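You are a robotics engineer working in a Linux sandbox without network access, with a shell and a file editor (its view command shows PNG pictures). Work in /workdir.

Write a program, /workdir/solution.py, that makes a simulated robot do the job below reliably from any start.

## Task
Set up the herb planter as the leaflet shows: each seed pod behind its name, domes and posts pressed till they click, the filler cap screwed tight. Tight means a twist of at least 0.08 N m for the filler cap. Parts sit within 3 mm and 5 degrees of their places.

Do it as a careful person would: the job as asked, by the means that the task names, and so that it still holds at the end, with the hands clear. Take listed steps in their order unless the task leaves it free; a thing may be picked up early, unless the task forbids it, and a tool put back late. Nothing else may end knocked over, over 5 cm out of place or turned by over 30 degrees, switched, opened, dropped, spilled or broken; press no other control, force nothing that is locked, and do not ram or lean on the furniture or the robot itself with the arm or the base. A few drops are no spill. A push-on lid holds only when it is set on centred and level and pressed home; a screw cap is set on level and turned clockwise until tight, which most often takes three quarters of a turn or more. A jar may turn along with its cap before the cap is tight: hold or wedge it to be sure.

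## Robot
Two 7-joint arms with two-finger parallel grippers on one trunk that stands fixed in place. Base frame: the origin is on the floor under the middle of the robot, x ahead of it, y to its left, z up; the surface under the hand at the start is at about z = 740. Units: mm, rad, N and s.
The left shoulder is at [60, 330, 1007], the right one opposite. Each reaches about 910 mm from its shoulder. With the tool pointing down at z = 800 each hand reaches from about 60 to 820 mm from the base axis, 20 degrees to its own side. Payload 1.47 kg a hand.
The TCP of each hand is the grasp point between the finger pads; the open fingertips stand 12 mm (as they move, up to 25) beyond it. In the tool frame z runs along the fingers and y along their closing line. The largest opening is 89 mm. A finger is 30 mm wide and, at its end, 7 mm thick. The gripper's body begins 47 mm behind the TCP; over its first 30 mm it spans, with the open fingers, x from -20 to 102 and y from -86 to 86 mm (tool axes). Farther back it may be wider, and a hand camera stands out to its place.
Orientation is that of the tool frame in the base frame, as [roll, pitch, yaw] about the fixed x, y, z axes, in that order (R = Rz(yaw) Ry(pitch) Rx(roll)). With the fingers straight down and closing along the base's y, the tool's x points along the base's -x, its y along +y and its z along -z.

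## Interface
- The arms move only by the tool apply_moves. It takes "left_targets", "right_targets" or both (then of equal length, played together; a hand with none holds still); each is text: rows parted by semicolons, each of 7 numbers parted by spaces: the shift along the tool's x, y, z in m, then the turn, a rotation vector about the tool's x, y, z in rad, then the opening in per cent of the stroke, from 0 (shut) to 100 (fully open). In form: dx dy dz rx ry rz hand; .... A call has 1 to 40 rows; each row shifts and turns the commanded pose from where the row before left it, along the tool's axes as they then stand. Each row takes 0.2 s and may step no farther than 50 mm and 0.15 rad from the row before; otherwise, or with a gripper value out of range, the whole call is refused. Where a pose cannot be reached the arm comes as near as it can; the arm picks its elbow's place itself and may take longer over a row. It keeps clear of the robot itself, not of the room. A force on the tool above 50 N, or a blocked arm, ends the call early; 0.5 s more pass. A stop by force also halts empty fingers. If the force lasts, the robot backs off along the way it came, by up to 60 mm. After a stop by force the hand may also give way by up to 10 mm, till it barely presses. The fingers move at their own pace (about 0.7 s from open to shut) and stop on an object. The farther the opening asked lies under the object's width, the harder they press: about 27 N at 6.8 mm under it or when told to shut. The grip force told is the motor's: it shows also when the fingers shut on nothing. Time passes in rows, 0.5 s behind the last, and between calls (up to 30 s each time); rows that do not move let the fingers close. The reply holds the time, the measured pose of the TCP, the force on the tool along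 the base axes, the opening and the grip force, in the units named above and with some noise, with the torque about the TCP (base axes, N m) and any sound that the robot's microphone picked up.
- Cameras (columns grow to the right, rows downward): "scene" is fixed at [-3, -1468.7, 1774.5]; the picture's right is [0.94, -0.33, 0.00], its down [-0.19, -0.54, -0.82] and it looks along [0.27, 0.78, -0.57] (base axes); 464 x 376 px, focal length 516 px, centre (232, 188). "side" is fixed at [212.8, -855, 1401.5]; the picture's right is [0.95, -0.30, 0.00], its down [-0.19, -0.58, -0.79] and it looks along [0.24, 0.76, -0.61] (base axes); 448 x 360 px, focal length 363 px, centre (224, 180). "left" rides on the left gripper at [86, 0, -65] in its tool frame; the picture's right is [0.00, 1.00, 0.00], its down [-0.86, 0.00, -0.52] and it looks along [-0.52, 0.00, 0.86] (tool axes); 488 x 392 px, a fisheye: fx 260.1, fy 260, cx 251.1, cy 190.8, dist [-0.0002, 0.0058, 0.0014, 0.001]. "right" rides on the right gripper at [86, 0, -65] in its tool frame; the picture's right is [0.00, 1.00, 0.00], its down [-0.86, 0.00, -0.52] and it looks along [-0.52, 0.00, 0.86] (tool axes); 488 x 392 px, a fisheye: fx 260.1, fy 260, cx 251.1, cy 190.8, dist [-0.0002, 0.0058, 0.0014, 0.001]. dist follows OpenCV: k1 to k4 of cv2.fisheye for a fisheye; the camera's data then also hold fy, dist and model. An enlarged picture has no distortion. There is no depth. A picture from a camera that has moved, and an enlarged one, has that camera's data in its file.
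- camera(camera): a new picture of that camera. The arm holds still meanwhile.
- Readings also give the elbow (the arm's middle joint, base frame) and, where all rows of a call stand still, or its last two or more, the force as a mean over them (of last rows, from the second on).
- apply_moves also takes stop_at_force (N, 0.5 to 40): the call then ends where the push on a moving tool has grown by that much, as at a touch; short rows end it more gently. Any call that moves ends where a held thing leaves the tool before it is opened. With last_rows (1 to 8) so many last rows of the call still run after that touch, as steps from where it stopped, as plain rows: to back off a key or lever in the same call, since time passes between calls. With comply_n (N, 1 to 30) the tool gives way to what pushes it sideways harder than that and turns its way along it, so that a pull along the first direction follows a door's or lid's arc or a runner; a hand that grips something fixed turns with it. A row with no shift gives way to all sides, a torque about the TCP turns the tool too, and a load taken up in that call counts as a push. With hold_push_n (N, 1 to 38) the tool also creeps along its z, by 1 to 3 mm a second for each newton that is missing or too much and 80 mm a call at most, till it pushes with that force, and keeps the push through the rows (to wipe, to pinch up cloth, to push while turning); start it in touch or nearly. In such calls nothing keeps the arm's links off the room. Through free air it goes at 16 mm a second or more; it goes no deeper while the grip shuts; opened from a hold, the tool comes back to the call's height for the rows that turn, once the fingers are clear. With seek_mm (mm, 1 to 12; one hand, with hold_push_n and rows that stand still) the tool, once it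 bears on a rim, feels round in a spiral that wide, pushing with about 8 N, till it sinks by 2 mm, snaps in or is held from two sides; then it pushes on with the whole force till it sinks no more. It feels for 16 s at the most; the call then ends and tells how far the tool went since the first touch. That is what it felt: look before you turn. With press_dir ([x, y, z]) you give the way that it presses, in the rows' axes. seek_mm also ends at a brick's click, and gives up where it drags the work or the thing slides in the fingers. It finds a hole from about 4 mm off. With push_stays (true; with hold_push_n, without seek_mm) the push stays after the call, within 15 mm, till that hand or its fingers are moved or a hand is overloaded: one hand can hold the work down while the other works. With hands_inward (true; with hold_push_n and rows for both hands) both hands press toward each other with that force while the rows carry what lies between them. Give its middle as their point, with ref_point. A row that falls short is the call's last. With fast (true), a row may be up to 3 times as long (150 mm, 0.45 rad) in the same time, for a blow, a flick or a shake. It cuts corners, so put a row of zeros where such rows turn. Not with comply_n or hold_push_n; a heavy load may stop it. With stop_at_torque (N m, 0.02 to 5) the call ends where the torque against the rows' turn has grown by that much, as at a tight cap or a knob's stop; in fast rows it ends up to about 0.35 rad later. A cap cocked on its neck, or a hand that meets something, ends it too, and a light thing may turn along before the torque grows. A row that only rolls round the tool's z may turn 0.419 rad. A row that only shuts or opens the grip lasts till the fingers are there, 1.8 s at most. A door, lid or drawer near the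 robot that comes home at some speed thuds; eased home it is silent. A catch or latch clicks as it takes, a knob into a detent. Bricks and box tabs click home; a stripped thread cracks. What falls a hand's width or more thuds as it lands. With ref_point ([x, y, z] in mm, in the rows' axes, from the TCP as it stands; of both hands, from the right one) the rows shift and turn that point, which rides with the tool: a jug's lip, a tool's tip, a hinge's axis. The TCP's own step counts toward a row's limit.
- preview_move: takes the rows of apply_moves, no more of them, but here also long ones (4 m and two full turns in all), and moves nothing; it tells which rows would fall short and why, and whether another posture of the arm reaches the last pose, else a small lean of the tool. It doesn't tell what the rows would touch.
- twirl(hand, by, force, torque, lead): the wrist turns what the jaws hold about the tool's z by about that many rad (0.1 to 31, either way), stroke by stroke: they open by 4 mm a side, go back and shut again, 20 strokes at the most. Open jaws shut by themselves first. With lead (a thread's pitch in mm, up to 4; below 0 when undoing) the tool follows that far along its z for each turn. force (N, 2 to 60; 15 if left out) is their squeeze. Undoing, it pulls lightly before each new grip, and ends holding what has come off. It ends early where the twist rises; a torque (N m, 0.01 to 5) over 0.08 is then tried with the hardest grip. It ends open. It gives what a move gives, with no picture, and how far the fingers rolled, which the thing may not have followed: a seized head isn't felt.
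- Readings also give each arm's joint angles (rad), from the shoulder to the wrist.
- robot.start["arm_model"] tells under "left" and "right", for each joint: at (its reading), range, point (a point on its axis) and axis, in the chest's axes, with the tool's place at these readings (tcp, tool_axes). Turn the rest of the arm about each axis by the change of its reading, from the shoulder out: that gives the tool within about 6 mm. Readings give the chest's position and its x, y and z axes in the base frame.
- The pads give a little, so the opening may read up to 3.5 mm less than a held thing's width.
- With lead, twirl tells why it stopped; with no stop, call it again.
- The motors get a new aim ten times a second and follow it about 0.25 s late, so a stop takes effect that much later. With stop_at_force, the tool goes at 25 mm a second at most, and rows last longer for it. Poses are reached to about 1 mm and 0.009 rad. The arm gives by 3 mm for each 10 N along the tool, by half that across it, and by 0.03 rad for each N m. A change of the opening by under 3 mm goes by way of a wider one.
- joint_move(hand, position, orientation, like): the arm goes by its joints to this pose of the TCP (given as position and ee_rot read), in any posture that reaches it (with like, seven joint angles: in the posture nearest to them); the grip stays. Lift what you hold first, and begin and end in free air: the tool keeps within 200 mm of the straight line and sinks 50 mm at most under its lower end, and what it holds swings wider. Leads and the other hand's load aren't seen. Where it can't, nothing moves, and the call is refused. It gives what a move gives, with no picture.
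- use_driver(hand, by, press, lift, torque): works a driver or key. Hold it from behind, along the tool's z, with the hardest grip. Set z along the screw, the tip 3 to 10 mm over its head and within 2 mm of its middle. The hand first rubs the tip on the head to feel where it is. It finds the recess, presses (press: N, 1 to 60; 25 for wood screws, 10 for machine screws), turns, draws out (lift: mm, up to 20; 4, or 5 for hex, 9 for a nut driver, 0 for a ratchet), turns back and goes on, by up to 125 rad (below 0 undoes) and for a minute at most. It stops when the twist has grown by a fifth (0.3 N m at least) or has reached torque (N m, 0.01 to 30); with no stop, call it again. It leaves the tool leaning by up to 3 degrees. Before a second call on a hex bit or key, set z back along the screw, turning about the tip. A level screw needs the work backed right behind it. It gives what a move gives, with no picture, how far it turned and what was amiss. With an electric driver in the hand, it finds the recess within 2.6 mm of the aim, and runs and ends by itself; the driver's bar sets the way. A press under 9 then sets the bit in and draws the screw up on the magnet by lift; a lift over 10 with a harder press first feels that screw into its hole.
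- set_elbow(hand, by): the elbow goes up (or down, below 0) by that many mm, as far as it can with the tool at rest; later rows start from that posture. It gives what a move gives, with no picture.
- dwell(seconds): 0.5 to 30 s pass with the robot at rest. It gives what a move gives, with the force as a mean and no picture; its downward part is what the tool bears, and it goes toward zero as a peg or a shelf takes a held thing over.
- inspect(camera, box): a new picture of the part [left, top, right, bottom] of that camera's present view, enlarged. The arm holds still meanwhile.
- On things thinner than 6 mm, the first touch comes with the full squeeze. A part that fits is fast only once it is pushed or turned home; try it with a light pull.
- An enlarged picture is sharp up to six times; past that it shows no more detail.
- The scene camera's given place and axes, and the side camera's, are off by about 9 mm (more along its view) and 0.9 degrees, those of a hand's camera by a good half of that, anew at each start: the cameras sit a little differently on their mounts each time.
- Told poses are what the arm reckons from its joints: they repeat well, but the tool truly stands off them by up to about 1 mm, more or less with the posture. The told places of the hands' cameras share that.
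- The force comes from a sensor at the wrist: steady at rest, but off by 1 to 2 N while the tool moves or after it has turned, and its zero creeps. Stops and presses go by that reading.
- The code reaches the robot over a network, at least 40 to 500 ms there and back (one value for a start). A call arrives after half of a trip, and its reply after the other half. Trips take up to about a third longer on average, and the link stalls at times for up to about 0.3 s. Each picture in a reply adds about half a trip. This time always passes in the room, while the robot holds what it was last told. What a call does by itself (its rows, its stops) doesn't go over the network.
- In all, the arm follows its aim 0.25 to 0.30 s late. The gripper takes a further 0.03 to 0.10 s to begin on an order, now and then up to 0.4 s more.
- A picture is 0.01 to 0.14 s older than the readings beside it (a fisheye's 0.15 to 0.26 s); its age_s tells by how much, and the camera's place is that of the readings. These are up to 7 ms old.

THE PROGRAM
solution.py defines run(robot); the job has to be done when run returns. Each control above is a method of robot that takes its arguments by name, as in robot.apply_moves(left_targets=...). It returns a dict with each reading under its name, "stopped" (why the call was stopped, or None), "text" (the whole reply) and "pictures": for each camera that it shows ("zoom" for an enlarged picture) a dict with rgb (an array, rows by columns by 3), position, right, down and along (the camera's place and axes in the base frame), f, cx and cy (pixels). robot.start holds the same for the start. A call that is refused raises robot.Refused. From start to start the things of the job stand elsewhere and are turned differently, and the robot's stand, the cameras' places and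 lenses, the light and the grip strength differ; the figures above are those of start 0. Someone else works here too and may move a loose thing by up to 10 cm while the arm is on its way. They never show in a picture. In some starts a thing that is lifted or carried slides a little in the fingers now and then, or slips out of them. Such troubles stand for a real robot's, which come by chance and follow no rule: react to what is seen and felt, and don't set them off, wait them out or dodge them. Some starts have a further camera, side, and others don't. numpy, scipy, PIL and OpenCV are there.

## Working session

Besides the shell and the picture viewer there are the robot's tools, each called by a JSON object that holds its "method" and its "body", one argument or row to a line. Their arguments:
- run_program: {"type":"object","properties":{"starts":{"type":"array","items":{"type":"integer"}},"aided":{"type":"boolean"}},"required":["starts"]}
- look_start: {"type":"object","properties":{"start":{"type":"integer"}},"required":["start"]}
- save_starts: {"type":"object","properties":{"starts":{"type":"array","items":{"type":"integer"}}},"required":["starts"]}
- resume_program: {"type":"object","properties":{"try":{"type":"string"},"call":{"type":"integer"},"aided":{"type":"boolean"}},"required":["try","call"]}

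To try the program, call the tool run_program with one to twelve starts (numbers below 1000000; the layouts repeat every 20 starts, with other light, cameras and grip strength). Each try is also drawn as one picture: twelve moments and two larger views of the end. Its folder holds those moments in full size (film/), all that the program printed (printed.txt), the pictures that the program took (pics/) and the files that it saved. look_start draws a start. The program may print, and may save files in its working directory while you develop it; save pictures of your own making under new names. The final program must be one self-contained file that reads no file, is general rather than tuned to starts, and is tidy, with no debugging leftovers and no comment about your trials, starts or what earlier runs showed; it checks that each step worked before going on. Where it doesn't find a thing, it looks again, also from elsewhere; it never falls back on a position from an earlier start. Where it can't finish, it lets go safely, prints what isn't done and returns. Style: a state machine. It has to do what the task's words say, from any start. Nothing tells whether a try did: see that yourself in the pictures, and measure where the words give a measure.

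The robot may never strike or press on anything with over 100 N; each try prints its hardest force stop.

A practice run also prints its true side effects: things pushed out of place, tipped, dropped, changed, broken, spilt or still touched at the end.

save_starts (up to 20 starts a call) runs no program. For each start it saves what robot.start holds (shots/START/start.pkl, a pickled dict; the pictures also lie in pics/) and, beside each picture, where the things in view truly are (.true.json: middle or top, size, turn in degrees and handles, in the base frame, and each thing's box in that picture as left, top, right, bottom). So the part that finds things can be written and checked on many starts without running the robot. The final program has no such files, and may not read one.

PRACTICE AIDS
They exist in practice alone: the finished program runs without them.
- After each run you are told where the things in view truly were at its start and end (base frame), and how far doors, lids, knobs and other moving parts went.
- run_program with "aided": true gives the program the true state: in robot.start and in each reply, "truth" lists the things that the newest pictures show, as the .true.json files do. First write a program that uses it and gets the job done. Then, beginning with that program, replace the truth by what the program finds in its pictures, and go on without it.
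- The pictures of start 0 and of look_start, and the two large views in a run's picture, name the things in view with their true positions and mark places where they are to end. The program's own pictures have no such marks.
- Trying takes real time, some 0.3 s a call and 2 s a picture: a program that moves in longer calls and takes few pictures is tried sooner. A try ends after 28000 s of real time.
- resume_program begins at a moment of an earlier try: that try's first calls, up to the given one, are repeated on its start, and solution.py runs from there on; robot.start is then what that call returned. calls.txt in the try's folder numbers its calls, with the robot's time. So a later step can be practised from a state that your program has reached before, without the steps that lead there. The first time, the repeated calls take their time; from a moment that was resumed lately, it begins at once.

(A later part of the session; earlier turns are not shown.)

```bash
cd /workdir; ls; ls dev dev/src; wc -l dev/src/*.py; cat dev/mk.sh dev/mki.sh; cat dev/hook.py; cat dev/inject.py
```

```text
__pycache__
dev
pics
runs
shots
solution.py
start0
dev:
a.log
allfits.py
b.log
base.py
cal007.pkl
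cal007b.pkl
calls.py
col.py
dR.pkl
ds.py
e.py
ed1.py
f.py
geo0.py
grip.py
h1.pkl
h1.py
h2.py
hook.py
ik.py
ik2.py
inject.py
j.py
main.py
mk.sh
mki.sh
off.py
prof2.py
q.py
r1.py
r2.py
r3.py
r4.py
replay.py
s1.py
s2.py
s3.py
sh.py
sheet.py
sheet_left0.png
sheet_left1.png
sheet_right0.png
sheet_right1.png
sheet_scene0.png
sheet_scene1.png
show.py
src
src_old1
src_old2
src_old3
st.py
sw.py
t1.py
t10.py
t11.py
t12.py
t13.py
t2.py
t3.py
t4.py
t5.py
t6.py
t7.py
t8.py
t9.py
tankfit.py
tankfit2.py
tankfit3.py
tools.py
tr.py
v.png
v2.png
x_tank.pkl

dev/src:
a_shapes.py
b_vision.py
c_arm.py
d_scene.py
e_plan.py
f_job.py
  297 dev/src/a_shapes.py
  428 dev/src/b_vision.py
  306 dev/src/c_arm.py
  195 dev/src/d_scene.py
  274 dev/src/e_plan.py
  452 dev/src/f_job.py
 1952 total
cd /workdir/dev; cat src/*.py hook.py > ../solution.py
if [ -n "$1" ]; then echo "RESUME = ('$1', $2)" >> ../solution.py; else echo "RESUME = None" >> ../solution.py; fi
python -m py_compile ../solution.py
# mki.sh DROPS [run call]
cd /workdir/dev; (cat src/*.py; echo "DROPS = $1"; cat inject.py hook.py) > ../solution.py
if [ -n "$2" ]; then echo "RESUME = ('$2', $3)" >> ../solution.py; else echo "RESUME = None" >> ../solution.py; fi
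python -m py_compile ../solution.py


class _Rec:
    def __init__(self, robot, resume):
        import pickle
        self._r = robot; self.Refused = robot.Refused
        self.old = pickle.load(open('/workdir/runs/%s/log.pkl' % resume[0], 'rb'))[:resume[1] + 1] if resume else [('start', {}, robot.start)]
        self.start = self.old[0][2]; self.log = [self.old[0]]
    def __getattr__(self, name):
        def f(**k):
            if len(self.log) < len(self.old):
                n, a, r = self.old[len(self.log)]
                assert n == name, ('replay mismatch', len(self.log), n, name)
                self.log.append((n, a, r))
                if len(self.log) == len(self.old): print('--- live')
                if isinstance(r, str): raise self.Refused(r)
                return r
            try:
                r = getattr(self._r, name)(**k)
            except self.Refused as e:
                self.log.append((name, k, str(e))); raise
            self.log.append((name, k, r))
            return r
        return f

_run = run
_print = print
def run(robot):
    import pickle, time
    global print
    rec = _Rec(robot, RESUME); t = time.time()
    def print(*a):
        import sys, traceback
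        _print(len(rec.log) - 1, ' '.join(map(str, a))[:100])
        if isinstance(sys.exc_info()[1], ValueError): _print(traceback.format_exc()[-500:])
    try:
        _run(rec)
    finally:
        _print('real', round(time.time() - t), 'cpu', round(time.process_time()), 'calls', len(rec.log))
        pickle.dump(rec.log, open('log.pkl', 'wb'))


# ---- test only: fewer parts, and each is let go once on its way
import numpy as _np
_state = {}
_list_jobs = list_jobs
def list_jobs(herbs):
    jobs = _list_jobs(herbs); r = _state['rng']
    slots = sorted(r.choice(5, 2, replace=False))
    cap, deck, pots, pods, domes, rest = jobs[0], jobs[1], jobs[2:7], jobs[7:12], jobs[12:17], jobs[17:]
    small = [g[i] for g in (pots, pods, domes) for i in slots]
    _state['todo'] = list(DROPS[_state['seed'] % len(DROPS)])
    print('drops', _state['todo'])
    t = _state['todo']
    return ([cap] if 'cap' in t else []) + ([deck] if {'deck', 'pot', 'pod', 'dome'} & set(t) else []) + \
        [j for j in small if {'pot': {'pot', 'pod', 'dome'}, 'pod': {'pod'}, 'dome': {'dome'}}[j.name.split()[-1]] & set(t)] + (rest if {'post', 'bar'} & set(t) else [])
_call = Arm.call
def _dropping(self, control, **a):
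    key = self.side + '_targets'
    if control == 'apply_moves' and self.load and self.opening == 0 and 'stop_at_force' not in a:
        kind = self.load.name.split()[-1]
        if _state.get('load') is not self.load:
            _state['load'] = self.load
            _state['left'] = int(_state['rng'].integers(3, 17)) if kind in _state['todo'] and not _state.get('again') else 10 ** 6
        rows = a[key].split('; ')
        if _state['left'] <= len(rows):
            n = _state['left']; _state['left'] = 10 ** 6; _state['todo'].remove(kind); _state['again'] = True
            wide = 100 * min((self.width + 6) / STROKE, 1)
            rows = [row if k < n - 1 else row.rsplit(' ', 1)[0] + ' %.1f' % wide for k, row in enumerate(rows[:n + 1])]
            _call(self, control, **{key: '; '.join(rows)})
            _call(self, control, **{key: '0 0 0 0 0 0 0'})
            return 'let go %s at %s' % (kind, self.pose[:3, 3].round())
        _state['left'] -= len(rows)
    return _call(self, control, **a)
Arm.call = _dropping
_tick = Planter.tick_off
def _tick_off(self, job, part):
    if _state.get('again'): print('seated', job.name)
    _state['again'] = False; _tick(self, job, part)
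Planter.tick_off = _tick_off
_give_up = Planter.give_up
def _skip(self):
    _give_up(self)
    if not self.scene or any(arm.load for arm in self.arms): return None
    gone = [self.plan.job if self.plan else self.due()[0]]
    for job in self.jobs:
        if job.base in gone or (job.name == 'lamp bar' and gone[0].name == 'post'): gone.append(job)
    self.jobs = [job for job in self.jobs if job not in gone]; self.setbacks = 0; self.plan = None; _state['again'] = False
    name = gone[0].name
    STOCK[:] = [(n, s, c - (n == name)) for n, s, c in STOCK]
    return self.choose
Planter.give_up = _skip
_choose = Planter.choose
def choose(self):
    s = _choose(self)
    p = self.plan
    if p and (_state.get('again') or p.aside or p.next_grip is not None):
        print('plan', p.job.name, p.arm.side, p.part.middle.round(), 'tilt %.2f' % tilt(p.part.pose), 'merit %.0f' % p.merit, 'aside' * p.aside, 'over' * (p.next_grip is not None))
    return s
Planter.choose = choose
_init = Planter.__init__
def _init2(self, robot):
    _state['seed'] = int(robot.start['pictures']['left']['rgb'].sum()); _state['rng'] = _np.random.default_rng(_state['seed']); _state['todo'] = []
    _init(self, robot)
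Planter.__init__ = _init2
PATIENCE = 5
```

```bash
cd /workdir; cat dev/src/a_shapes.py dev/src/c_arm.py
```

```text
"""Sets up the herb planter in the leaflet's order: filler cap, deck, net pots, seed pods, domes, posts, lamp bar.

The hand cameras are calibrated on the tank and on the fingers. Parts are found by their colour and measured by
fitting their outlines. A state machine takes each part through find, pick, carry, seat and check.
Units are mm, rad and N; poses are 4 x 4 matrices.
"""
import itertools
import math
from contextlib import suppress
from dataclasses import dataclass, field
from functools import cache, cached_property

import cv2
import numpy as np
from scipy.ndimage import gaussian_filter, map_coordinates
from scipy.optimize import least_squares, linear_sum_assignment
from scipy.spatial import ConvexHull
from scipy.spatial.transform import Rotation

X, Y, Z = np.eye(3)
HANDS = ("right", "left")


class Trouble(Exception):
    """A step did not go as it should."""


# ---------------------------------------------------------------- poses

def frame(position=(0, 0, 0), turn=(0, 0, 0)):
    pose = np.eye(4)
    pose[:3, :3] = Rotation.from_rotvec(turn).as_matrix()
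    pose[:3, 3] = position
    return pose


def inverse(pose):
    return np.linalg.inv(pose)


def place(pose, points):
    return np.asarray(points, float) @ pose[:3, :3].T + pose[:3, 3]


def shifted(pose, shift):
    return frame(shift) @ pose


def turned(pose, turn, pivot):
    return frame(pivot, turn) @ frame(-pivot) @ pose


def unit(vectors):
    return vectors / (np.linalg.norm(vectors, axis=-1, keepdims=True) + 1e-12)


def wrap(angle):
    return (angle + math.pi) % math.tau - math.pi


def heading(pose):
    return math.atan2(pose[1, 0], pose[0, 0])


def tilt(pose):
    return math.acos(np.clip(pose[2, 2], -1, 1))


def turn_between(first, second):
    """The rotation vector, in the first pose's axes, that leads to the second."""
    return Rotation.from_matrix(first[:3, :3].T @ second[:3, :3]).as_rotvec()


# ---------------------------------------------------------------- shapes

# A colour is its red, green and blue relative to the table's, then the least and most light that falls on it.
COLOURS = {
    "white": (2.16, 1.93, 2.14, 0.72, 1.2),
    "paper": (1.80, 1.60, 1.78, 0.55, 1.3),
    "slate": (0.87, 0.82, 0.95, 0.55, 1.25),
    "black": (0.37, 0.34, 0.39, 0.1, 1.45),
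    "peat": (0.42, 0.33, 0.35, 0.2, 1.4),
    "finger": (0.42, 0.38, 0.42, 0.1, 1.3),
    "wood": (1.58, 1.20, 1.02, 0.5, 1.25),
    "metal": (1.10, 1.00, 1.10, 0.6, 2.4),
    "clear": (1.65, 1.66, 1.90, 0.9, 1.1),
    "teal": (0.66, 1.25, 1.48, 0.5, 1.25),
    "basil": (0.90, 1.37, 0.90, 0.55, 1.25),
    "sage": (1.15, 0.74, 1.49, 0.55, 1.25),
    "thyme": (1.95, 1.50, 0.62, 0.55, 1.25),
    "mint": (0.70, 1.03, 1.80, 0.55, 1.25),
    "chives": (1.80, 0.64, 0.68, 0.55, 1.25),
}
HERBS = ("basil", "sage", "thyme", "mint", "chives")


class Piece:
    """A convex solid of one colour."""

    def __init__(self, points, colour):
        hull = ConvexHull(points)
        self.colour = colour
        self.points = hull.points[hull.vertices]
        self.middle = self.points.mean(0)
        self.radius = np.linalg.norm(self.points - self.middle, axis=1).max()
        self.planes = np.unique(hull.equations.round(6), axis=0)
        face, corner = np.nonzero(hull.neighbors > np.arange(len(hull.neighbors))[:, None])
        self.sides = hull.equations[np.stack([face, hull.neighbors[face, corner]])]
        self.ends = hull.points[[hull.simplices[face, (corner + k) % 3] for k in (1, 2)]]

    def outline(self, eye, grain):
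        """Points of the silhouette, about an angle `grain` apart, with their tangents and outward directions."""
        facing = self.sides[..., :3] @ eye + self.sides[..., 3] > 0
        first, second = self.ends[:, facing[0] != facing[1]]
        span = np.linalg.norm(unit(first - eye) - unit(second - eye), axis=1)
        marks = np.concatenate([[0], np.cumsum(span)])
        along = np.arange(grain / 2, marks[-1], grain)
        edge = np.searchsorted(marks, along) - 1
        share = ((along - marks[edge]) / span[edge])[:, None]
        points = first[edge] + share * (second - first)[edge]
        tangents = unit(second - first)[edge]
        outward = unit(np.cross(tangents, points - eye))
        return points, tangents, outward * np.sign(((points - self.middle) * outward).sum(1))[:, None]

    def entry(self, eye, points):
        """Where the ray to each point enters the solid, as a share of the way to it; infinite where it misses."""
        rays = points - eye
        result = np.full(len(points), np.inf)
        toward = self.middle - eye
        near = toward @ toward - (rays @ toward) ** 2 / (rays * rays).sum(1) < self.radius ** 2
        if not near.any():
            return result
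        slope = rays[near] @ self.planes[:, :3].T + 1e-12
        share = -(self.planes[:, :3] @ eye + self.planes[:, 3]) / slope
        enter = np.where(slope < 0, share, -np.inf).max(1)
        leave = np.where(slope > 0, share, np.inf).min(1)
        result[near] = np.where((enter < leave) & (leave > 0), enter, np.inf)
        return result


def block(xs, ys, zs, colour, bevel=0.0):
    corners = np.array(list(itertools.product(xs, ys, zs)), float)
    inward = -bevel * np.sign(corners - corners.mean(0))
    return Piece(np.vstack([corners + inward * (1 - axis) for axis in np.eye(3)]), colour)


def ring(radius, middle, count=40):
    angles = np.arange(count) * math.tau / count
    return np.stack([np.cos(angles), np.sin(angles), 0 * angles], 1) * radius + middle


def lathe(profile, colour, at=(0, 0)):
    """A round solid from (height, radius) pairs."""
    return Piece(np.vstack([ring(radius, (*at, height)) for height, radius in profile]), colour)


@dataclass(eq=False)
class Shape:
    """Solids, and holes (radius, middle) in their level faces. The origin is the middle of the underside."""
    pieces: list
    holes: list = field(default_factory=list)
    outlined: bool = True

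    def __post_init__(self):
        self.points = np.vstack([piece.points for piece in self.pieces])
        self.low, self.high = self.points.min(0), self.points.max(0)
        self.height = self.high[2]
        self.middle, self.radius = (self.low + self.high) / 2, np.linalg.norm(self.high - self.low) / 2
        self.round = abs(self.high[0] - self.high[1]) < 1

    @cached_property
    def surface(self):
        """Points spread over the surface, to measure distances from."""
        spacing = 4.0 if (self.high - self.low).max() < 100 else 7.0
        found = []
        for piece in self.pieces:
            for a, b, c in piece.points[ConvexHull(piece.points).simplices]:
                shares = np.linspace(0, 1, 2 + int(max(np.linalg.norm([b - a, c - a, c - b], axis=1)) / spacing))
                u, v = (share.reshape(-1, 1) for share in np.meshgrid(shares, shares))
                found.append((a + u * (b - a) + v * (c - a))[(u + v <= 1).ravel()])
        points = np.vstack(found)
        points = points[np.argsort(-points[:, 2], kind="stable")]
        return points[np.unique(np.floor(points / spacing), axis=0, return_index=True)[1]]

    def edges(self, eye, grain):
        """The edges seen from `eye`: points, tangents, outward directions and the colours just inside."""
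        found = []
        for piece in self.pieces if self.outlined else ():
            points, tangents, outward = piece.outline(eye, grain)
            seen = np.ones(len(points), bool)
            for other in self.pieces:
                if other is not piece:
                    limit = np.inf if other.colour == piece.colour else 1
                    seen &= other.entry(eye, points + 0.6 * outward) >= limit
            found.append((points[seen], tangents[seen], outward[seen], [piece.colour] * seen.sum()))
        for radius, middle in self.holes:
            count = int(math.tau * radius / (grain * np.linalg.norm(eye - middle))) + 8
            points = ring(radius, middle, count)
            outward = unit(middle - points)
            seen = ((outward * unit(eye - points)).sum(1) < 0.2) & ((eye[2] > middle[2]) == (middle[2] > 0))
            found.append((points[seen], np.cross(Z, outward)[seen], outward[seen],
                          [self.pieces[0].colour] * seen.sum()))
        return [np.concatenate([part[k] for part in found]) for k in range(4)]


# The tank's x runs from its name tags to its back, its y to the left.
TANK_TOP = 60.0
TROUGH_X = -20.66
NECK = (34.3, -115.0)
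NECK_TOP = 70.9
POST_YS = (-172.0, 172.0)
SLOT_YS = (120.0, 60.0, 0.0, -60.0, -120.0)
TAG_HEIGHT = 40.0
STAND_YS = (-28.0, 28.0)
POST_SEAT, POST_SHOULDER = 32.0, 164.0

TANK = Shape([block((-55, 14), (-186, 186), (0, TANK_TOP), "white", 0.2),
              block((13, 55), (-186, 186), (0, TANK_TOP), "white", 0.9),
              lathe([(TANK_TOP - 1, 12.2), (NECK_TOP - 1, 12.2), (NECK_TOP, 11.2)], "white", NECK)],
             [(8.15, (TROUGH_X, y, TANK_TOP)) for y in POST_YS] + [(8.55, (*NECK, NECK_TOP))])
DECK = Shape([block((-29, 29), (-154, 154), (0, 16), "slate")], [(17.3, (0, y, 16)) for y in SLOT_YS])
BAR = Shape([block((-24, 24), (-186, 186), (13, 20), "wood", 1.0), block((-24, 24), (-186, 186), (0, 13), "metal")])
STAND = Shape([block((-23.4, 23.4), (-51.6, 51.6), (0, 33.3), "wood", 0.3)])
TANK_MOUTHS = Shape(TANK.pieces, TANK.holes, outlined=False)
POST = Shape([lathe([(0, 6.5), (2, 8), (POST_SHOULDER, 8)], "metal"),
              lathe([(POST_SHOULDER, 5.6), (175.5, 5.6), (178, 4.0)], "metal")])
SEATED_POSTS = Shape([Piece(piece.points + (TROUGH_X, y, POST_SEAT), "metal") for y in POST_YS for piece in POST.pieces])
CAP = Shape([lathe([(0, 16.8), (15, 16.8)], "teal")], [(13.0, (0, 0, 0))])
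POT = Shape([lathe([(0, 11.8), (4, 12.9), (42.4, 16.5)], "black"), lathe([(42.4, 23.3), (45.2, 23.3)], "black"),
             lathe([(45.2, 19.5), (52.3, 19.5), (54, 18)], "black")])
PODS = {herb: Shape([lathe([(47, 13.35), (62, 13.35), (63, 12.4)], herb),
                     lathe([(0, 8.6), (2, 9.7), (42, 13.2), (47, 13.2)], "peat")]) for herb in HERBS}
DOME = Shape([lathe([(0, 23.3), (26.3, 23.3), (29.2, 21), (31, 15)], "clear")])
LEAFLET = Shape([Piece([(x + dx, y, z) for x, z in ((0, 1), (146, 266)) for dx in (0, 2) for y in (-210, 210)], "paper")])


@dataclass(eq=False)
class Thing:
    name: str
    shape: Shape
    pose: np.ndarray

    @property
    def position(self):
        return self.pose[:3, 3]

    @property
    def middle(self):
        return place(self.pose, self.shape.middle)

    @property
    def corners(self):
        return place(self.pose, self.shape.points)


def surface_points(things):
    return np.vstack([np.zeros((0, 3)), *(place(thing.pose, thing.shape.surface) for thing in things)])


def fingertip(width):
    """How far the fingertips stand beyond the TCP: they swing on links."""
    return math.sqrt(55 ** 2 - (width / 2 - 8.5) ** 2) - 29.75


def gripper_boxes(width):
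    """The hand as boxes (x, y and z ranges) in the tool frame."""
    half, tip = width / 2, fingertip(width)
    knuckle = 52 + 0.77 * half
    boxes = [((-26, 26), (-52, 52), (-85, -47)), ((-57, 40), (-52, 52), (-150, -83)),
             ((72, 108), (-16, 16), (-95, -54)), ((35, 80), (-8, 8), (-128, -88))]
    for side in (-1, 1):
        boxes += [((-16, 16), (side * half, side * (half + 7.5)), (tip - 16, tip)),
                  ((-16, 16), (side * half, side * (half + 12.5)), (tip - 42, tip - 16)),
                  ((-19, 19), (side * (half - 3), side * (half + 24)), (tip - 58, tip - 38)),
                  ((-10, 10), (side * 45, side * knuckle), (-90, tip - 58))]
    return boxes


@cache
def gripper_shape(width):
    return Shape([block(*box, "finger") for box in gripper_boxes(width)])


def finger_edges(width):
    """Points on the fingers' straight edges as the hand's camera sees them, in the form of Shape.edges."""
    half, tip = width / 2, fingertip(width)
    found = []
    for side in (-1, 1):
        for first, second, outward in (((-14.3, half, tip - 7), (-14.3, half, tip - 34), -X),
                                       ((-10, half, tip - 1.4), (10, half, tip - 1.4), Z),
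                                       ((16, half + 7, tip - 4), (16, half + 7, tip - 13), Y),
                                       ((16, half + 8.1, tip - 19), (16, half + 8.1, tip - 34), Y)):
            points = np.linspace(first, second, 14) * (1, side, 1)
            found.append((points, np.tile(unit(points[-1] - points[0]), (14, 1)),
                          np.tile(outward * (1, side, 1), (14, 1)), ["finger"] * 14))
    return [np.concatenate([part[k] for part in found]) for k in range(4)]


# ---------------------------------------------------------------- arms

UPPER_ARM, FOREARM, FOREARM_SKEW = 297.7, 351.2, 0.2225
WRIST_BACK, WRIST_ASIDE = 247.0, 76.0
LINK_RADII = (42, 48, 50)
BALL = unit(np.array([corner for corner in itertools.product((-1, 0, 1), repeat=3) if any(corner)]))
STROKE = 88.8
REST_JOINTS = [0.1, -0.5, -0.7, 2.1, -0.3, 1.5, -1.4]
SCATTER = np.diag([0.5, 0.5, 0.5, 0.003, 0.003, 0.003]) ** 2


def hand_pose(position, yaw, lean=0.0):
    """Fingers down. At yaw 0 the camera is on the robot's side; a lean tips the fingers toward the camera."""
    return frame(position, Z * yaw) @ frame(turn=Y * (math.pi + lean))


def hand_yaw(pose):
    """The hand's turn about the vertical, however it leans."""
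    return math.atan2(-pose[1, 0] - pose[0, 1], pose[1, 1] - pose[0, 0])


def withdrawn(pose, distance):
    """A hand's pose moved upward, as nearly as it can be without a shift along the closing line."""
    return shifted(pose, distance * unit(Z - pose[:3, 1] * pose[2, 1]))


def blend(first, second, share, swing=0.0):
    """A pose part of the way between two, turning by `swing` about the vertical on the way."""
    rest = turn_between(first, frame(turn=-Z * swing) @ second)
    pose = frame(turn=Z * swing * share) @ first @ frame(turn=rest * share)
    pose[:3, 3] = first[:3, 3] + share * (second[:3, 3] - first[:3, 3])
    return pose


def box_distance(points, boxes):
    """The least signed distance of any point from any box."""
    if not len(points):
        return np.inf
    boxes = np.asarray(boxes, float)
    beyond = np.abs(points[:, None] - boxes.mean(2)) - np.abs(boxes[..., 1] - boxes[..., 0]) / 2
    return (np.linalg.norm(np.maximum(beyond, 0), axis=2) + np.minimum(beyond.max(2), 0)).min()


def camera_pose(picture):
    axes = np.transpose([picture[name] for name in ("right", "down", "along")])
    return frame(picture["position"], Rotation.from_matrix(axes).as_rotvec())


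class Arm:
    """One arm with its hand and camera. `load` is the part that it holds, posed in the tool frame."""

    def __init__(self, robot, side):
        self.robot, self.side = robot, side
        self.sign = 1 if side == "left" else -1
        self.reading = robot.start
        self.shoulder = np.add(robot.start["chest position"], robot.start["arm_model"][side]["point"][0])
        self.home = hand_pose((330, self.sign * 580, 1080), self.sign * 2.2)
        self.opening = STROKE
        self.load = None
        self.heard = ""
        self.lens = robot.start["pictures"][side]
        self.mount = inverse(self.pose) @ camera_pose(self.lens)
        self.aim, self.doubt = self.pose, SCATTER
        self.table = 740.0
        self.table_colour = None

    @property
    def pose(self):
        turn = Rotation.from_euler("xyz", self.reading[self.side + "_ee_rot"]).as_rotvec()
        return frame(self.reading[self.side + "_position"], turn)

    @property
    def width(self):
        return self.reading[self.side + "_gripper_width"]

    @property
    def joints(self):
        return np.array(self.reading[self.side + "_joint angles"])

    @property
    def twisted(self):
        """Whether the elbow has drifted so far round that the shoulder's joints may run out."""
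        return np.abs(self.joints[[0, 2]]).max() > 1.5

    @property
    def parked(self):
        return np.linalg.norm(self.pose[:3, 3] - self.home[:3, 3]) < 20

    @property
    def held(self):
        """The load, posed in the base frame."""
        return Thing(self.load.name, self.load.shape, self.pose @ self.load.pose)

    def posture(self, pose):
        """With the elbow up: the wrist's distance from the shoulder, the hand's roll, and the joints near the hand."""
        axis = pose[:3, 2]
        knee = pose[:3, 3] - WRIST_BACK * axis
        back = self.shoulder - knee
        for _ in range(3):
            aside = unit(back - axis * (back @ axis))
            wrist = knee + WRIST_ASIDE * aside
            span = np.linalg.norm(self.shoulder - wrist)
            inward = (self.shoulder - wrist) / span
            rise = FOREARM_SKEW + math.acos(np.clip((span ** 2 + FOREARM ** 2 - UPPER_ARM ** 2) / (2 * span * FOREARM), -1, 1))
            back = inward * math.cos(rise) + unit(Z - inward * inward[2]) * math.sin(rise)
        roll = math.atan2(-(aside @ pose[:3, 1]), -(aside @ pose[:3, 0]))
        return span, roll, (pose[:3, 3] - 150 * axis, knee, wrist, wrist + 340 * back)

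    def reaches(self, pose):
        span, roll, _ = self.posture(pose)
        return 150 < span < 632 and abs(roll) < 2.7

    def within_reach(self, pose):
        """The pose, drawn toward the shoulder as far as it must be."""
        inward = unit((self.shoulder - pose[:3, 3]) * (1, 1, 0))
        for _ in range(60):
            if self.posture(pose)[0] < 632:
                break
            pose = shifted(pose, 5 * inward)
        return pose

    def things(self):
        """The hand, the forearm and the load as they stand."""
        joints = place(inverse(self.pose), self.posture(self.pose)[2])
        links = [Piece(np.vstack([first + radius * BALL, second + radius * BALL]), "white")
                 for first, second, radius in zip(joints, joints[1:], LINK_RADII)]
        body = Thing("arm", Shape(gripper_shape(round(self.width)).pieces + links), self.pose)
        return [body, self.held] if self.load else [body]

    def clearance(self, pose, width, points, load=None):
        """How far the hand, the forearm and a load stay from the points."""
        local = place(inverse(pose), points)
        near = local[(np.abs(local[:, :2]) < 150).all(1) & (local[:, 2] < 65)]
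        room = box_distance(near, gripper_boxes(width))
        if load is not None:
            local = place(inverse(load.pose), local)
            near = local[((local > load.shape.low - 40) & (local < load.shape.high + 40)).all(1)]
            room = min(room, box_distance(near, [np.transpose([load.shape.low, load.shape.high])]))
        joints = self.posture(pose)[2]
        high = points[points[:, 2] > min(joint[2] for joint in joints) - 100]
        for first, second, radius in zip(joints, joints[1:], LINK_RADII):
            share = np.clip((high - first) @ (second - first) / ((second - first) ** 2).sum(), 0, 1)
            room = min(room, np.linalg.norm(high - first - share[:, None] * (second - first), axis=1)
                       .min(initial=np.inf) - radius)
        return min(room, 40.0)

    def swing(self, first, second):
        """The turn about the vertical from the present pose to another that keeps the last joint within its range."""
        def bearing(pose):
            return math.atan2(pose[1, 3] - self.shoulder[1], pose[0, 3] - self.shoulder[0])

        expected = self.posture(second)[1] - self.sign * self.joints[6] + bearing(second) - bearing(first)
        return expected + wrap(hand_yaw(second) - hand_yaw(first) - expected)

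    def ask(self, control, **arguments):
        try:
            return getattr(self.robot, control)(**arguments)
        except self.robot.Refused as refusal:
            raise Trouble(f"{control} was refused: {refusal}") from None

    def call(self, control, **arguments):
        """Runs a control that moves the arm; returns why it was stopped, if it was."""
        self.reading = reply = self.ask(control, **arguments)
        self.heard += "".join(line for line in reply["text"].splitlines() if line.startswith("heard"))
        return reply["stopped"]

    def track(self, aim=None):
        """Estimates the commanded pose, which rows count from and the measured one scatters about."""
        if aim is not None:
            miss = np.concatenate([self.pose[:3, 3] - aim[:3, 3], aim[:3, :3] @ turn_between(aim, self.pose)])
        if aim is None or miss @ np.linalg.solve(SCATTER, miss) > 100:
            self.aim, self.doubt = self.pose, SCATTER
            return
        lever = np.eye(6)
        lever[:3, 3:] = np.cross(aim[:3, 3] - self.aim[:3, 3], np.eye(3))
        doubt = lever @ self.doubt @ lever.T + 0.01 * SCATTER
        gain = doubt @ np.linalg.inv(doubt + SCATTER)
        change = gain @ miss
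        self.aim = frame(aim[:3, 3] + change[:3], change[3:]) @ frame(-aim[:3, 3]) @ aim
        self.doubt = doubt - gain @ doubt

    def follow(self, poses, rest=0, **options):
        """Moves through poses, then stands still for `rest` rows; returns why it was stopped, if it was."""
        poses = [pose for first, second in zip([self.aim, *poses], poses) for pose in self.line(first, second, 49)]
        poses += [poses[-1] if poses else self.aim] * rest
        grip = 100 * min(self.opening / STROKE, 1.0)
        for batch in (poses[first:first + 40] for first in range(0, len(poses), 40)):
            rows = [(*place(inverse(first), second[:3, 3]) / 1000, *turn_between(first, second), grip)
                    for first, second in zip([self.aim, *batch], batch)]
            text = "; ".join(" ".join(f"{value:.6f}" for value in row) for row in rows)
            stopped = self.call("apply_moves", **{self.side + "_targets": text}, **options)
            self.track(None if stopped else batch[-1])
            if stopped:
                return stopped
        return None

    @staticmethod
    def line(first, second, stride, swing=0.0):
        turn = abs(swing) + np.linalg.norm(turn_between(first, frame(turn=-Z * swing) @ second))
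        count = max(1, math.ceil(np.linalg.norm(second[:3, 3] - first[:3, 3]) / stride), math.ceil(turn / 0.145))
        return [blend(first, second, (k + 1) / count, swing) for k in range(count)]

    def slide(self, goal, stride=25.0, **options):
        """Moves straight to a nearby pose."""
        return self.follow(self.line(self.aim, goal, stride), **options)

    def settle(self, goal, stride=25.0):
        """Moves to a nearby pose and corrects what the arm falls short of it."""
        for _ in range(3):
            if self.slide(goal, stride, rest=1):
                raise Trouble("the hand met something")
            if np.linalg.norm(self.aim[:3, 3] - goal[:3, 3]) < 0.45:
                break

    def travel(self, goal, points):
        """Moves to a pose by the lowest arch that keeps clear of the points; returns whether it got there."""
        start, goal = self.aim, self.within_reach(goal)
        swing = self.swing(start, goal)
        width = max(self.width, self.opening)
        needed = min(25, *(self.clearance(pose, width, points, self.load) + 10 for pose in (start, goal)))
        for level in np.arange(min(start[2, 3], goal[2, 3]), 1160, 25):
            first, last = (shifted(pose, Z * max(level - pose[2, 3], 0)) for pose in (start, goal))
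            across = [self.within_reach(pose) for pose in (first, *self.line(first, last, 20, swing))]
            if all(self.clearance(pose, width, points, self.load) > needed for pose in across):
                break
        across = [self.within_reach(pose) for pose in self.line(first, last, 42, swing)]
        rise = self.line(start, self.within_reach(first), 35) if first[2, 3] > start[2, 3] else []
        fall = self.line(across[-1], goal, 35) if last[2, 3] > goal[2, 3] else []
        if stopped := self.follow(rise + across + fall, rest=2):
            raise Trouble(stopped)
        return np.linalg.norm(self.pose[:3, 3] - goal[:3, 3]) < 8 and np.linalg.norm(turn_between(self.pose, goal)) < 0.06

    def park(self, points):
        """Moves out to the side, and into a posture from which the elbow swings forward freely."""
        home = self.home
        if not self.parked and not self.travel(home, points):
            self.travel(shifted(self.aim, Z * max(home[2, 3] - self.aim[2, 3], 0)), points)
        if not self.parked or np.abs(self.joints - REST_JOINTS).max() > 0.35:
            self.call("joint_move", hand=self.side, position=home[:3, 3].tolist(), like=REST_JOINTS,
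                      orientation=Rotation.from_matrix(home[:3, :3]).as_euler("xyz").tolist())
            self.track()

    def ease(self, goal, stride=4.0):
        """Moves to a nearby pose gently, and stops at a touch."""
        if self.slide(goal, stride, rest=1, stop_at_force=5):
            raise Trouble("the hand met something")

    def grip(self, opening):
        self.opening = min(opening, STROKE)
        return self.follow([], rest=2)

    def holds(self, width):
        return self.opening == 0 and -4.5 < self.width - width < 1.5

    def view(self, points=None):
        """A picture from the hand's camera; with points, an enlarged one of them."""
        whole = View(self.lens, self.pose, self.mount, self.width)
        pixels = None if points is None else np.clip(whole.pixels(points), 0, whole.size)
        if pixels is None or np.ptp(pixels, axis=0).max() > 300:
            picture = self.ask("camera", camera=self.side)["pictures"][self.side]
        else:
            half = max(0.55 * np.ptp(pixels, axis=0).max() + 8, 42)
            centre = np.clip((pixels.min(0) + pixels.max(0)) / 2, half, whole.size - half)
            box = [int(value) for value in (*centre - half, *centre + half)]
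            picture = self.ask("inspect", camera=self.side, box=box)["pictures"]["zoom"]
        view = View(picture, self.pose, self.mount, self.width)
        spots = np.stack(np.meshgrid(np.arange(290, 720, 10.0), np.arange(-550, 450, 10.0), [self.table]), -1)
        spots = spots.reshape(-1, 3)
        spots = spots[view.sees(spots)]
        if len(spots) > 50:
            colours = view.sample(cv2.GaussianBlur(view.rgb, (0, 0), 1.5), view.pixels(spots)[None])[0] + 1
            if self.table_colour is None:
                green = colours[:, 1] / (colours[:, 0] + colours[:, 2] + 10)
                self.table_colour = np.median(colours[(green > np.median(green)) & (green < np.percentile(green, 90))], 0)
            tones = colours / self.table_colour @ TO_TONE
            bare = is_bare(tones)
            if bare.sum() > 100:
                view.balance(self.table_colour * np.median(tones[bare, 0]))
                return view
        view.balance(self.table_colour)
        return view

    def measure_load(self):
        """Corrects how the load lies in the hand, where it may have slid and turned between the fingers."""
        part = self.held
        view = self.view(part.corners)
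        x, y, z = self.pose[:3, :3].T
        pads = place(self.pose, Z * (fingertip(self.width) - 9))
        fits = []
        for play in (1, 4):
            freedoms = [Freedom(x, 3 * play, 1.5 * play), Freedom(y, 0, 0.4), Freedom(z, 3 * play, play),
                        Freedom(y, 0.06 * play, 0.015 * play ** 2, pads)]
            if not part.shape.round:
                freedoms.append(Freedom(z, 0, 0.02, pads))
            fits.append(fit_outline([view], part.shape, part.pose, freedoms))
        fit = fits[int(fits[1].quality > fits[0].quality + 0.08)]
        if fit.quality < 0.35:
            raise Trouble("it cannot be made out between the fingers")
        self.load.pose = inverse(self.pose) @ fit.pose

    def aimed(self, point, yaw, elevation, distance):
        """The tool pose from which the camera looks down on a point."""
        along = self.mount[:3, 2]
        pose = hand_pose(np.zeros(3), yaw, elevation - math.atan2(along[2], -along[0]))
        return shifted(pose, point - place(pose, self.mount[:3, 3] + distance * along))
```

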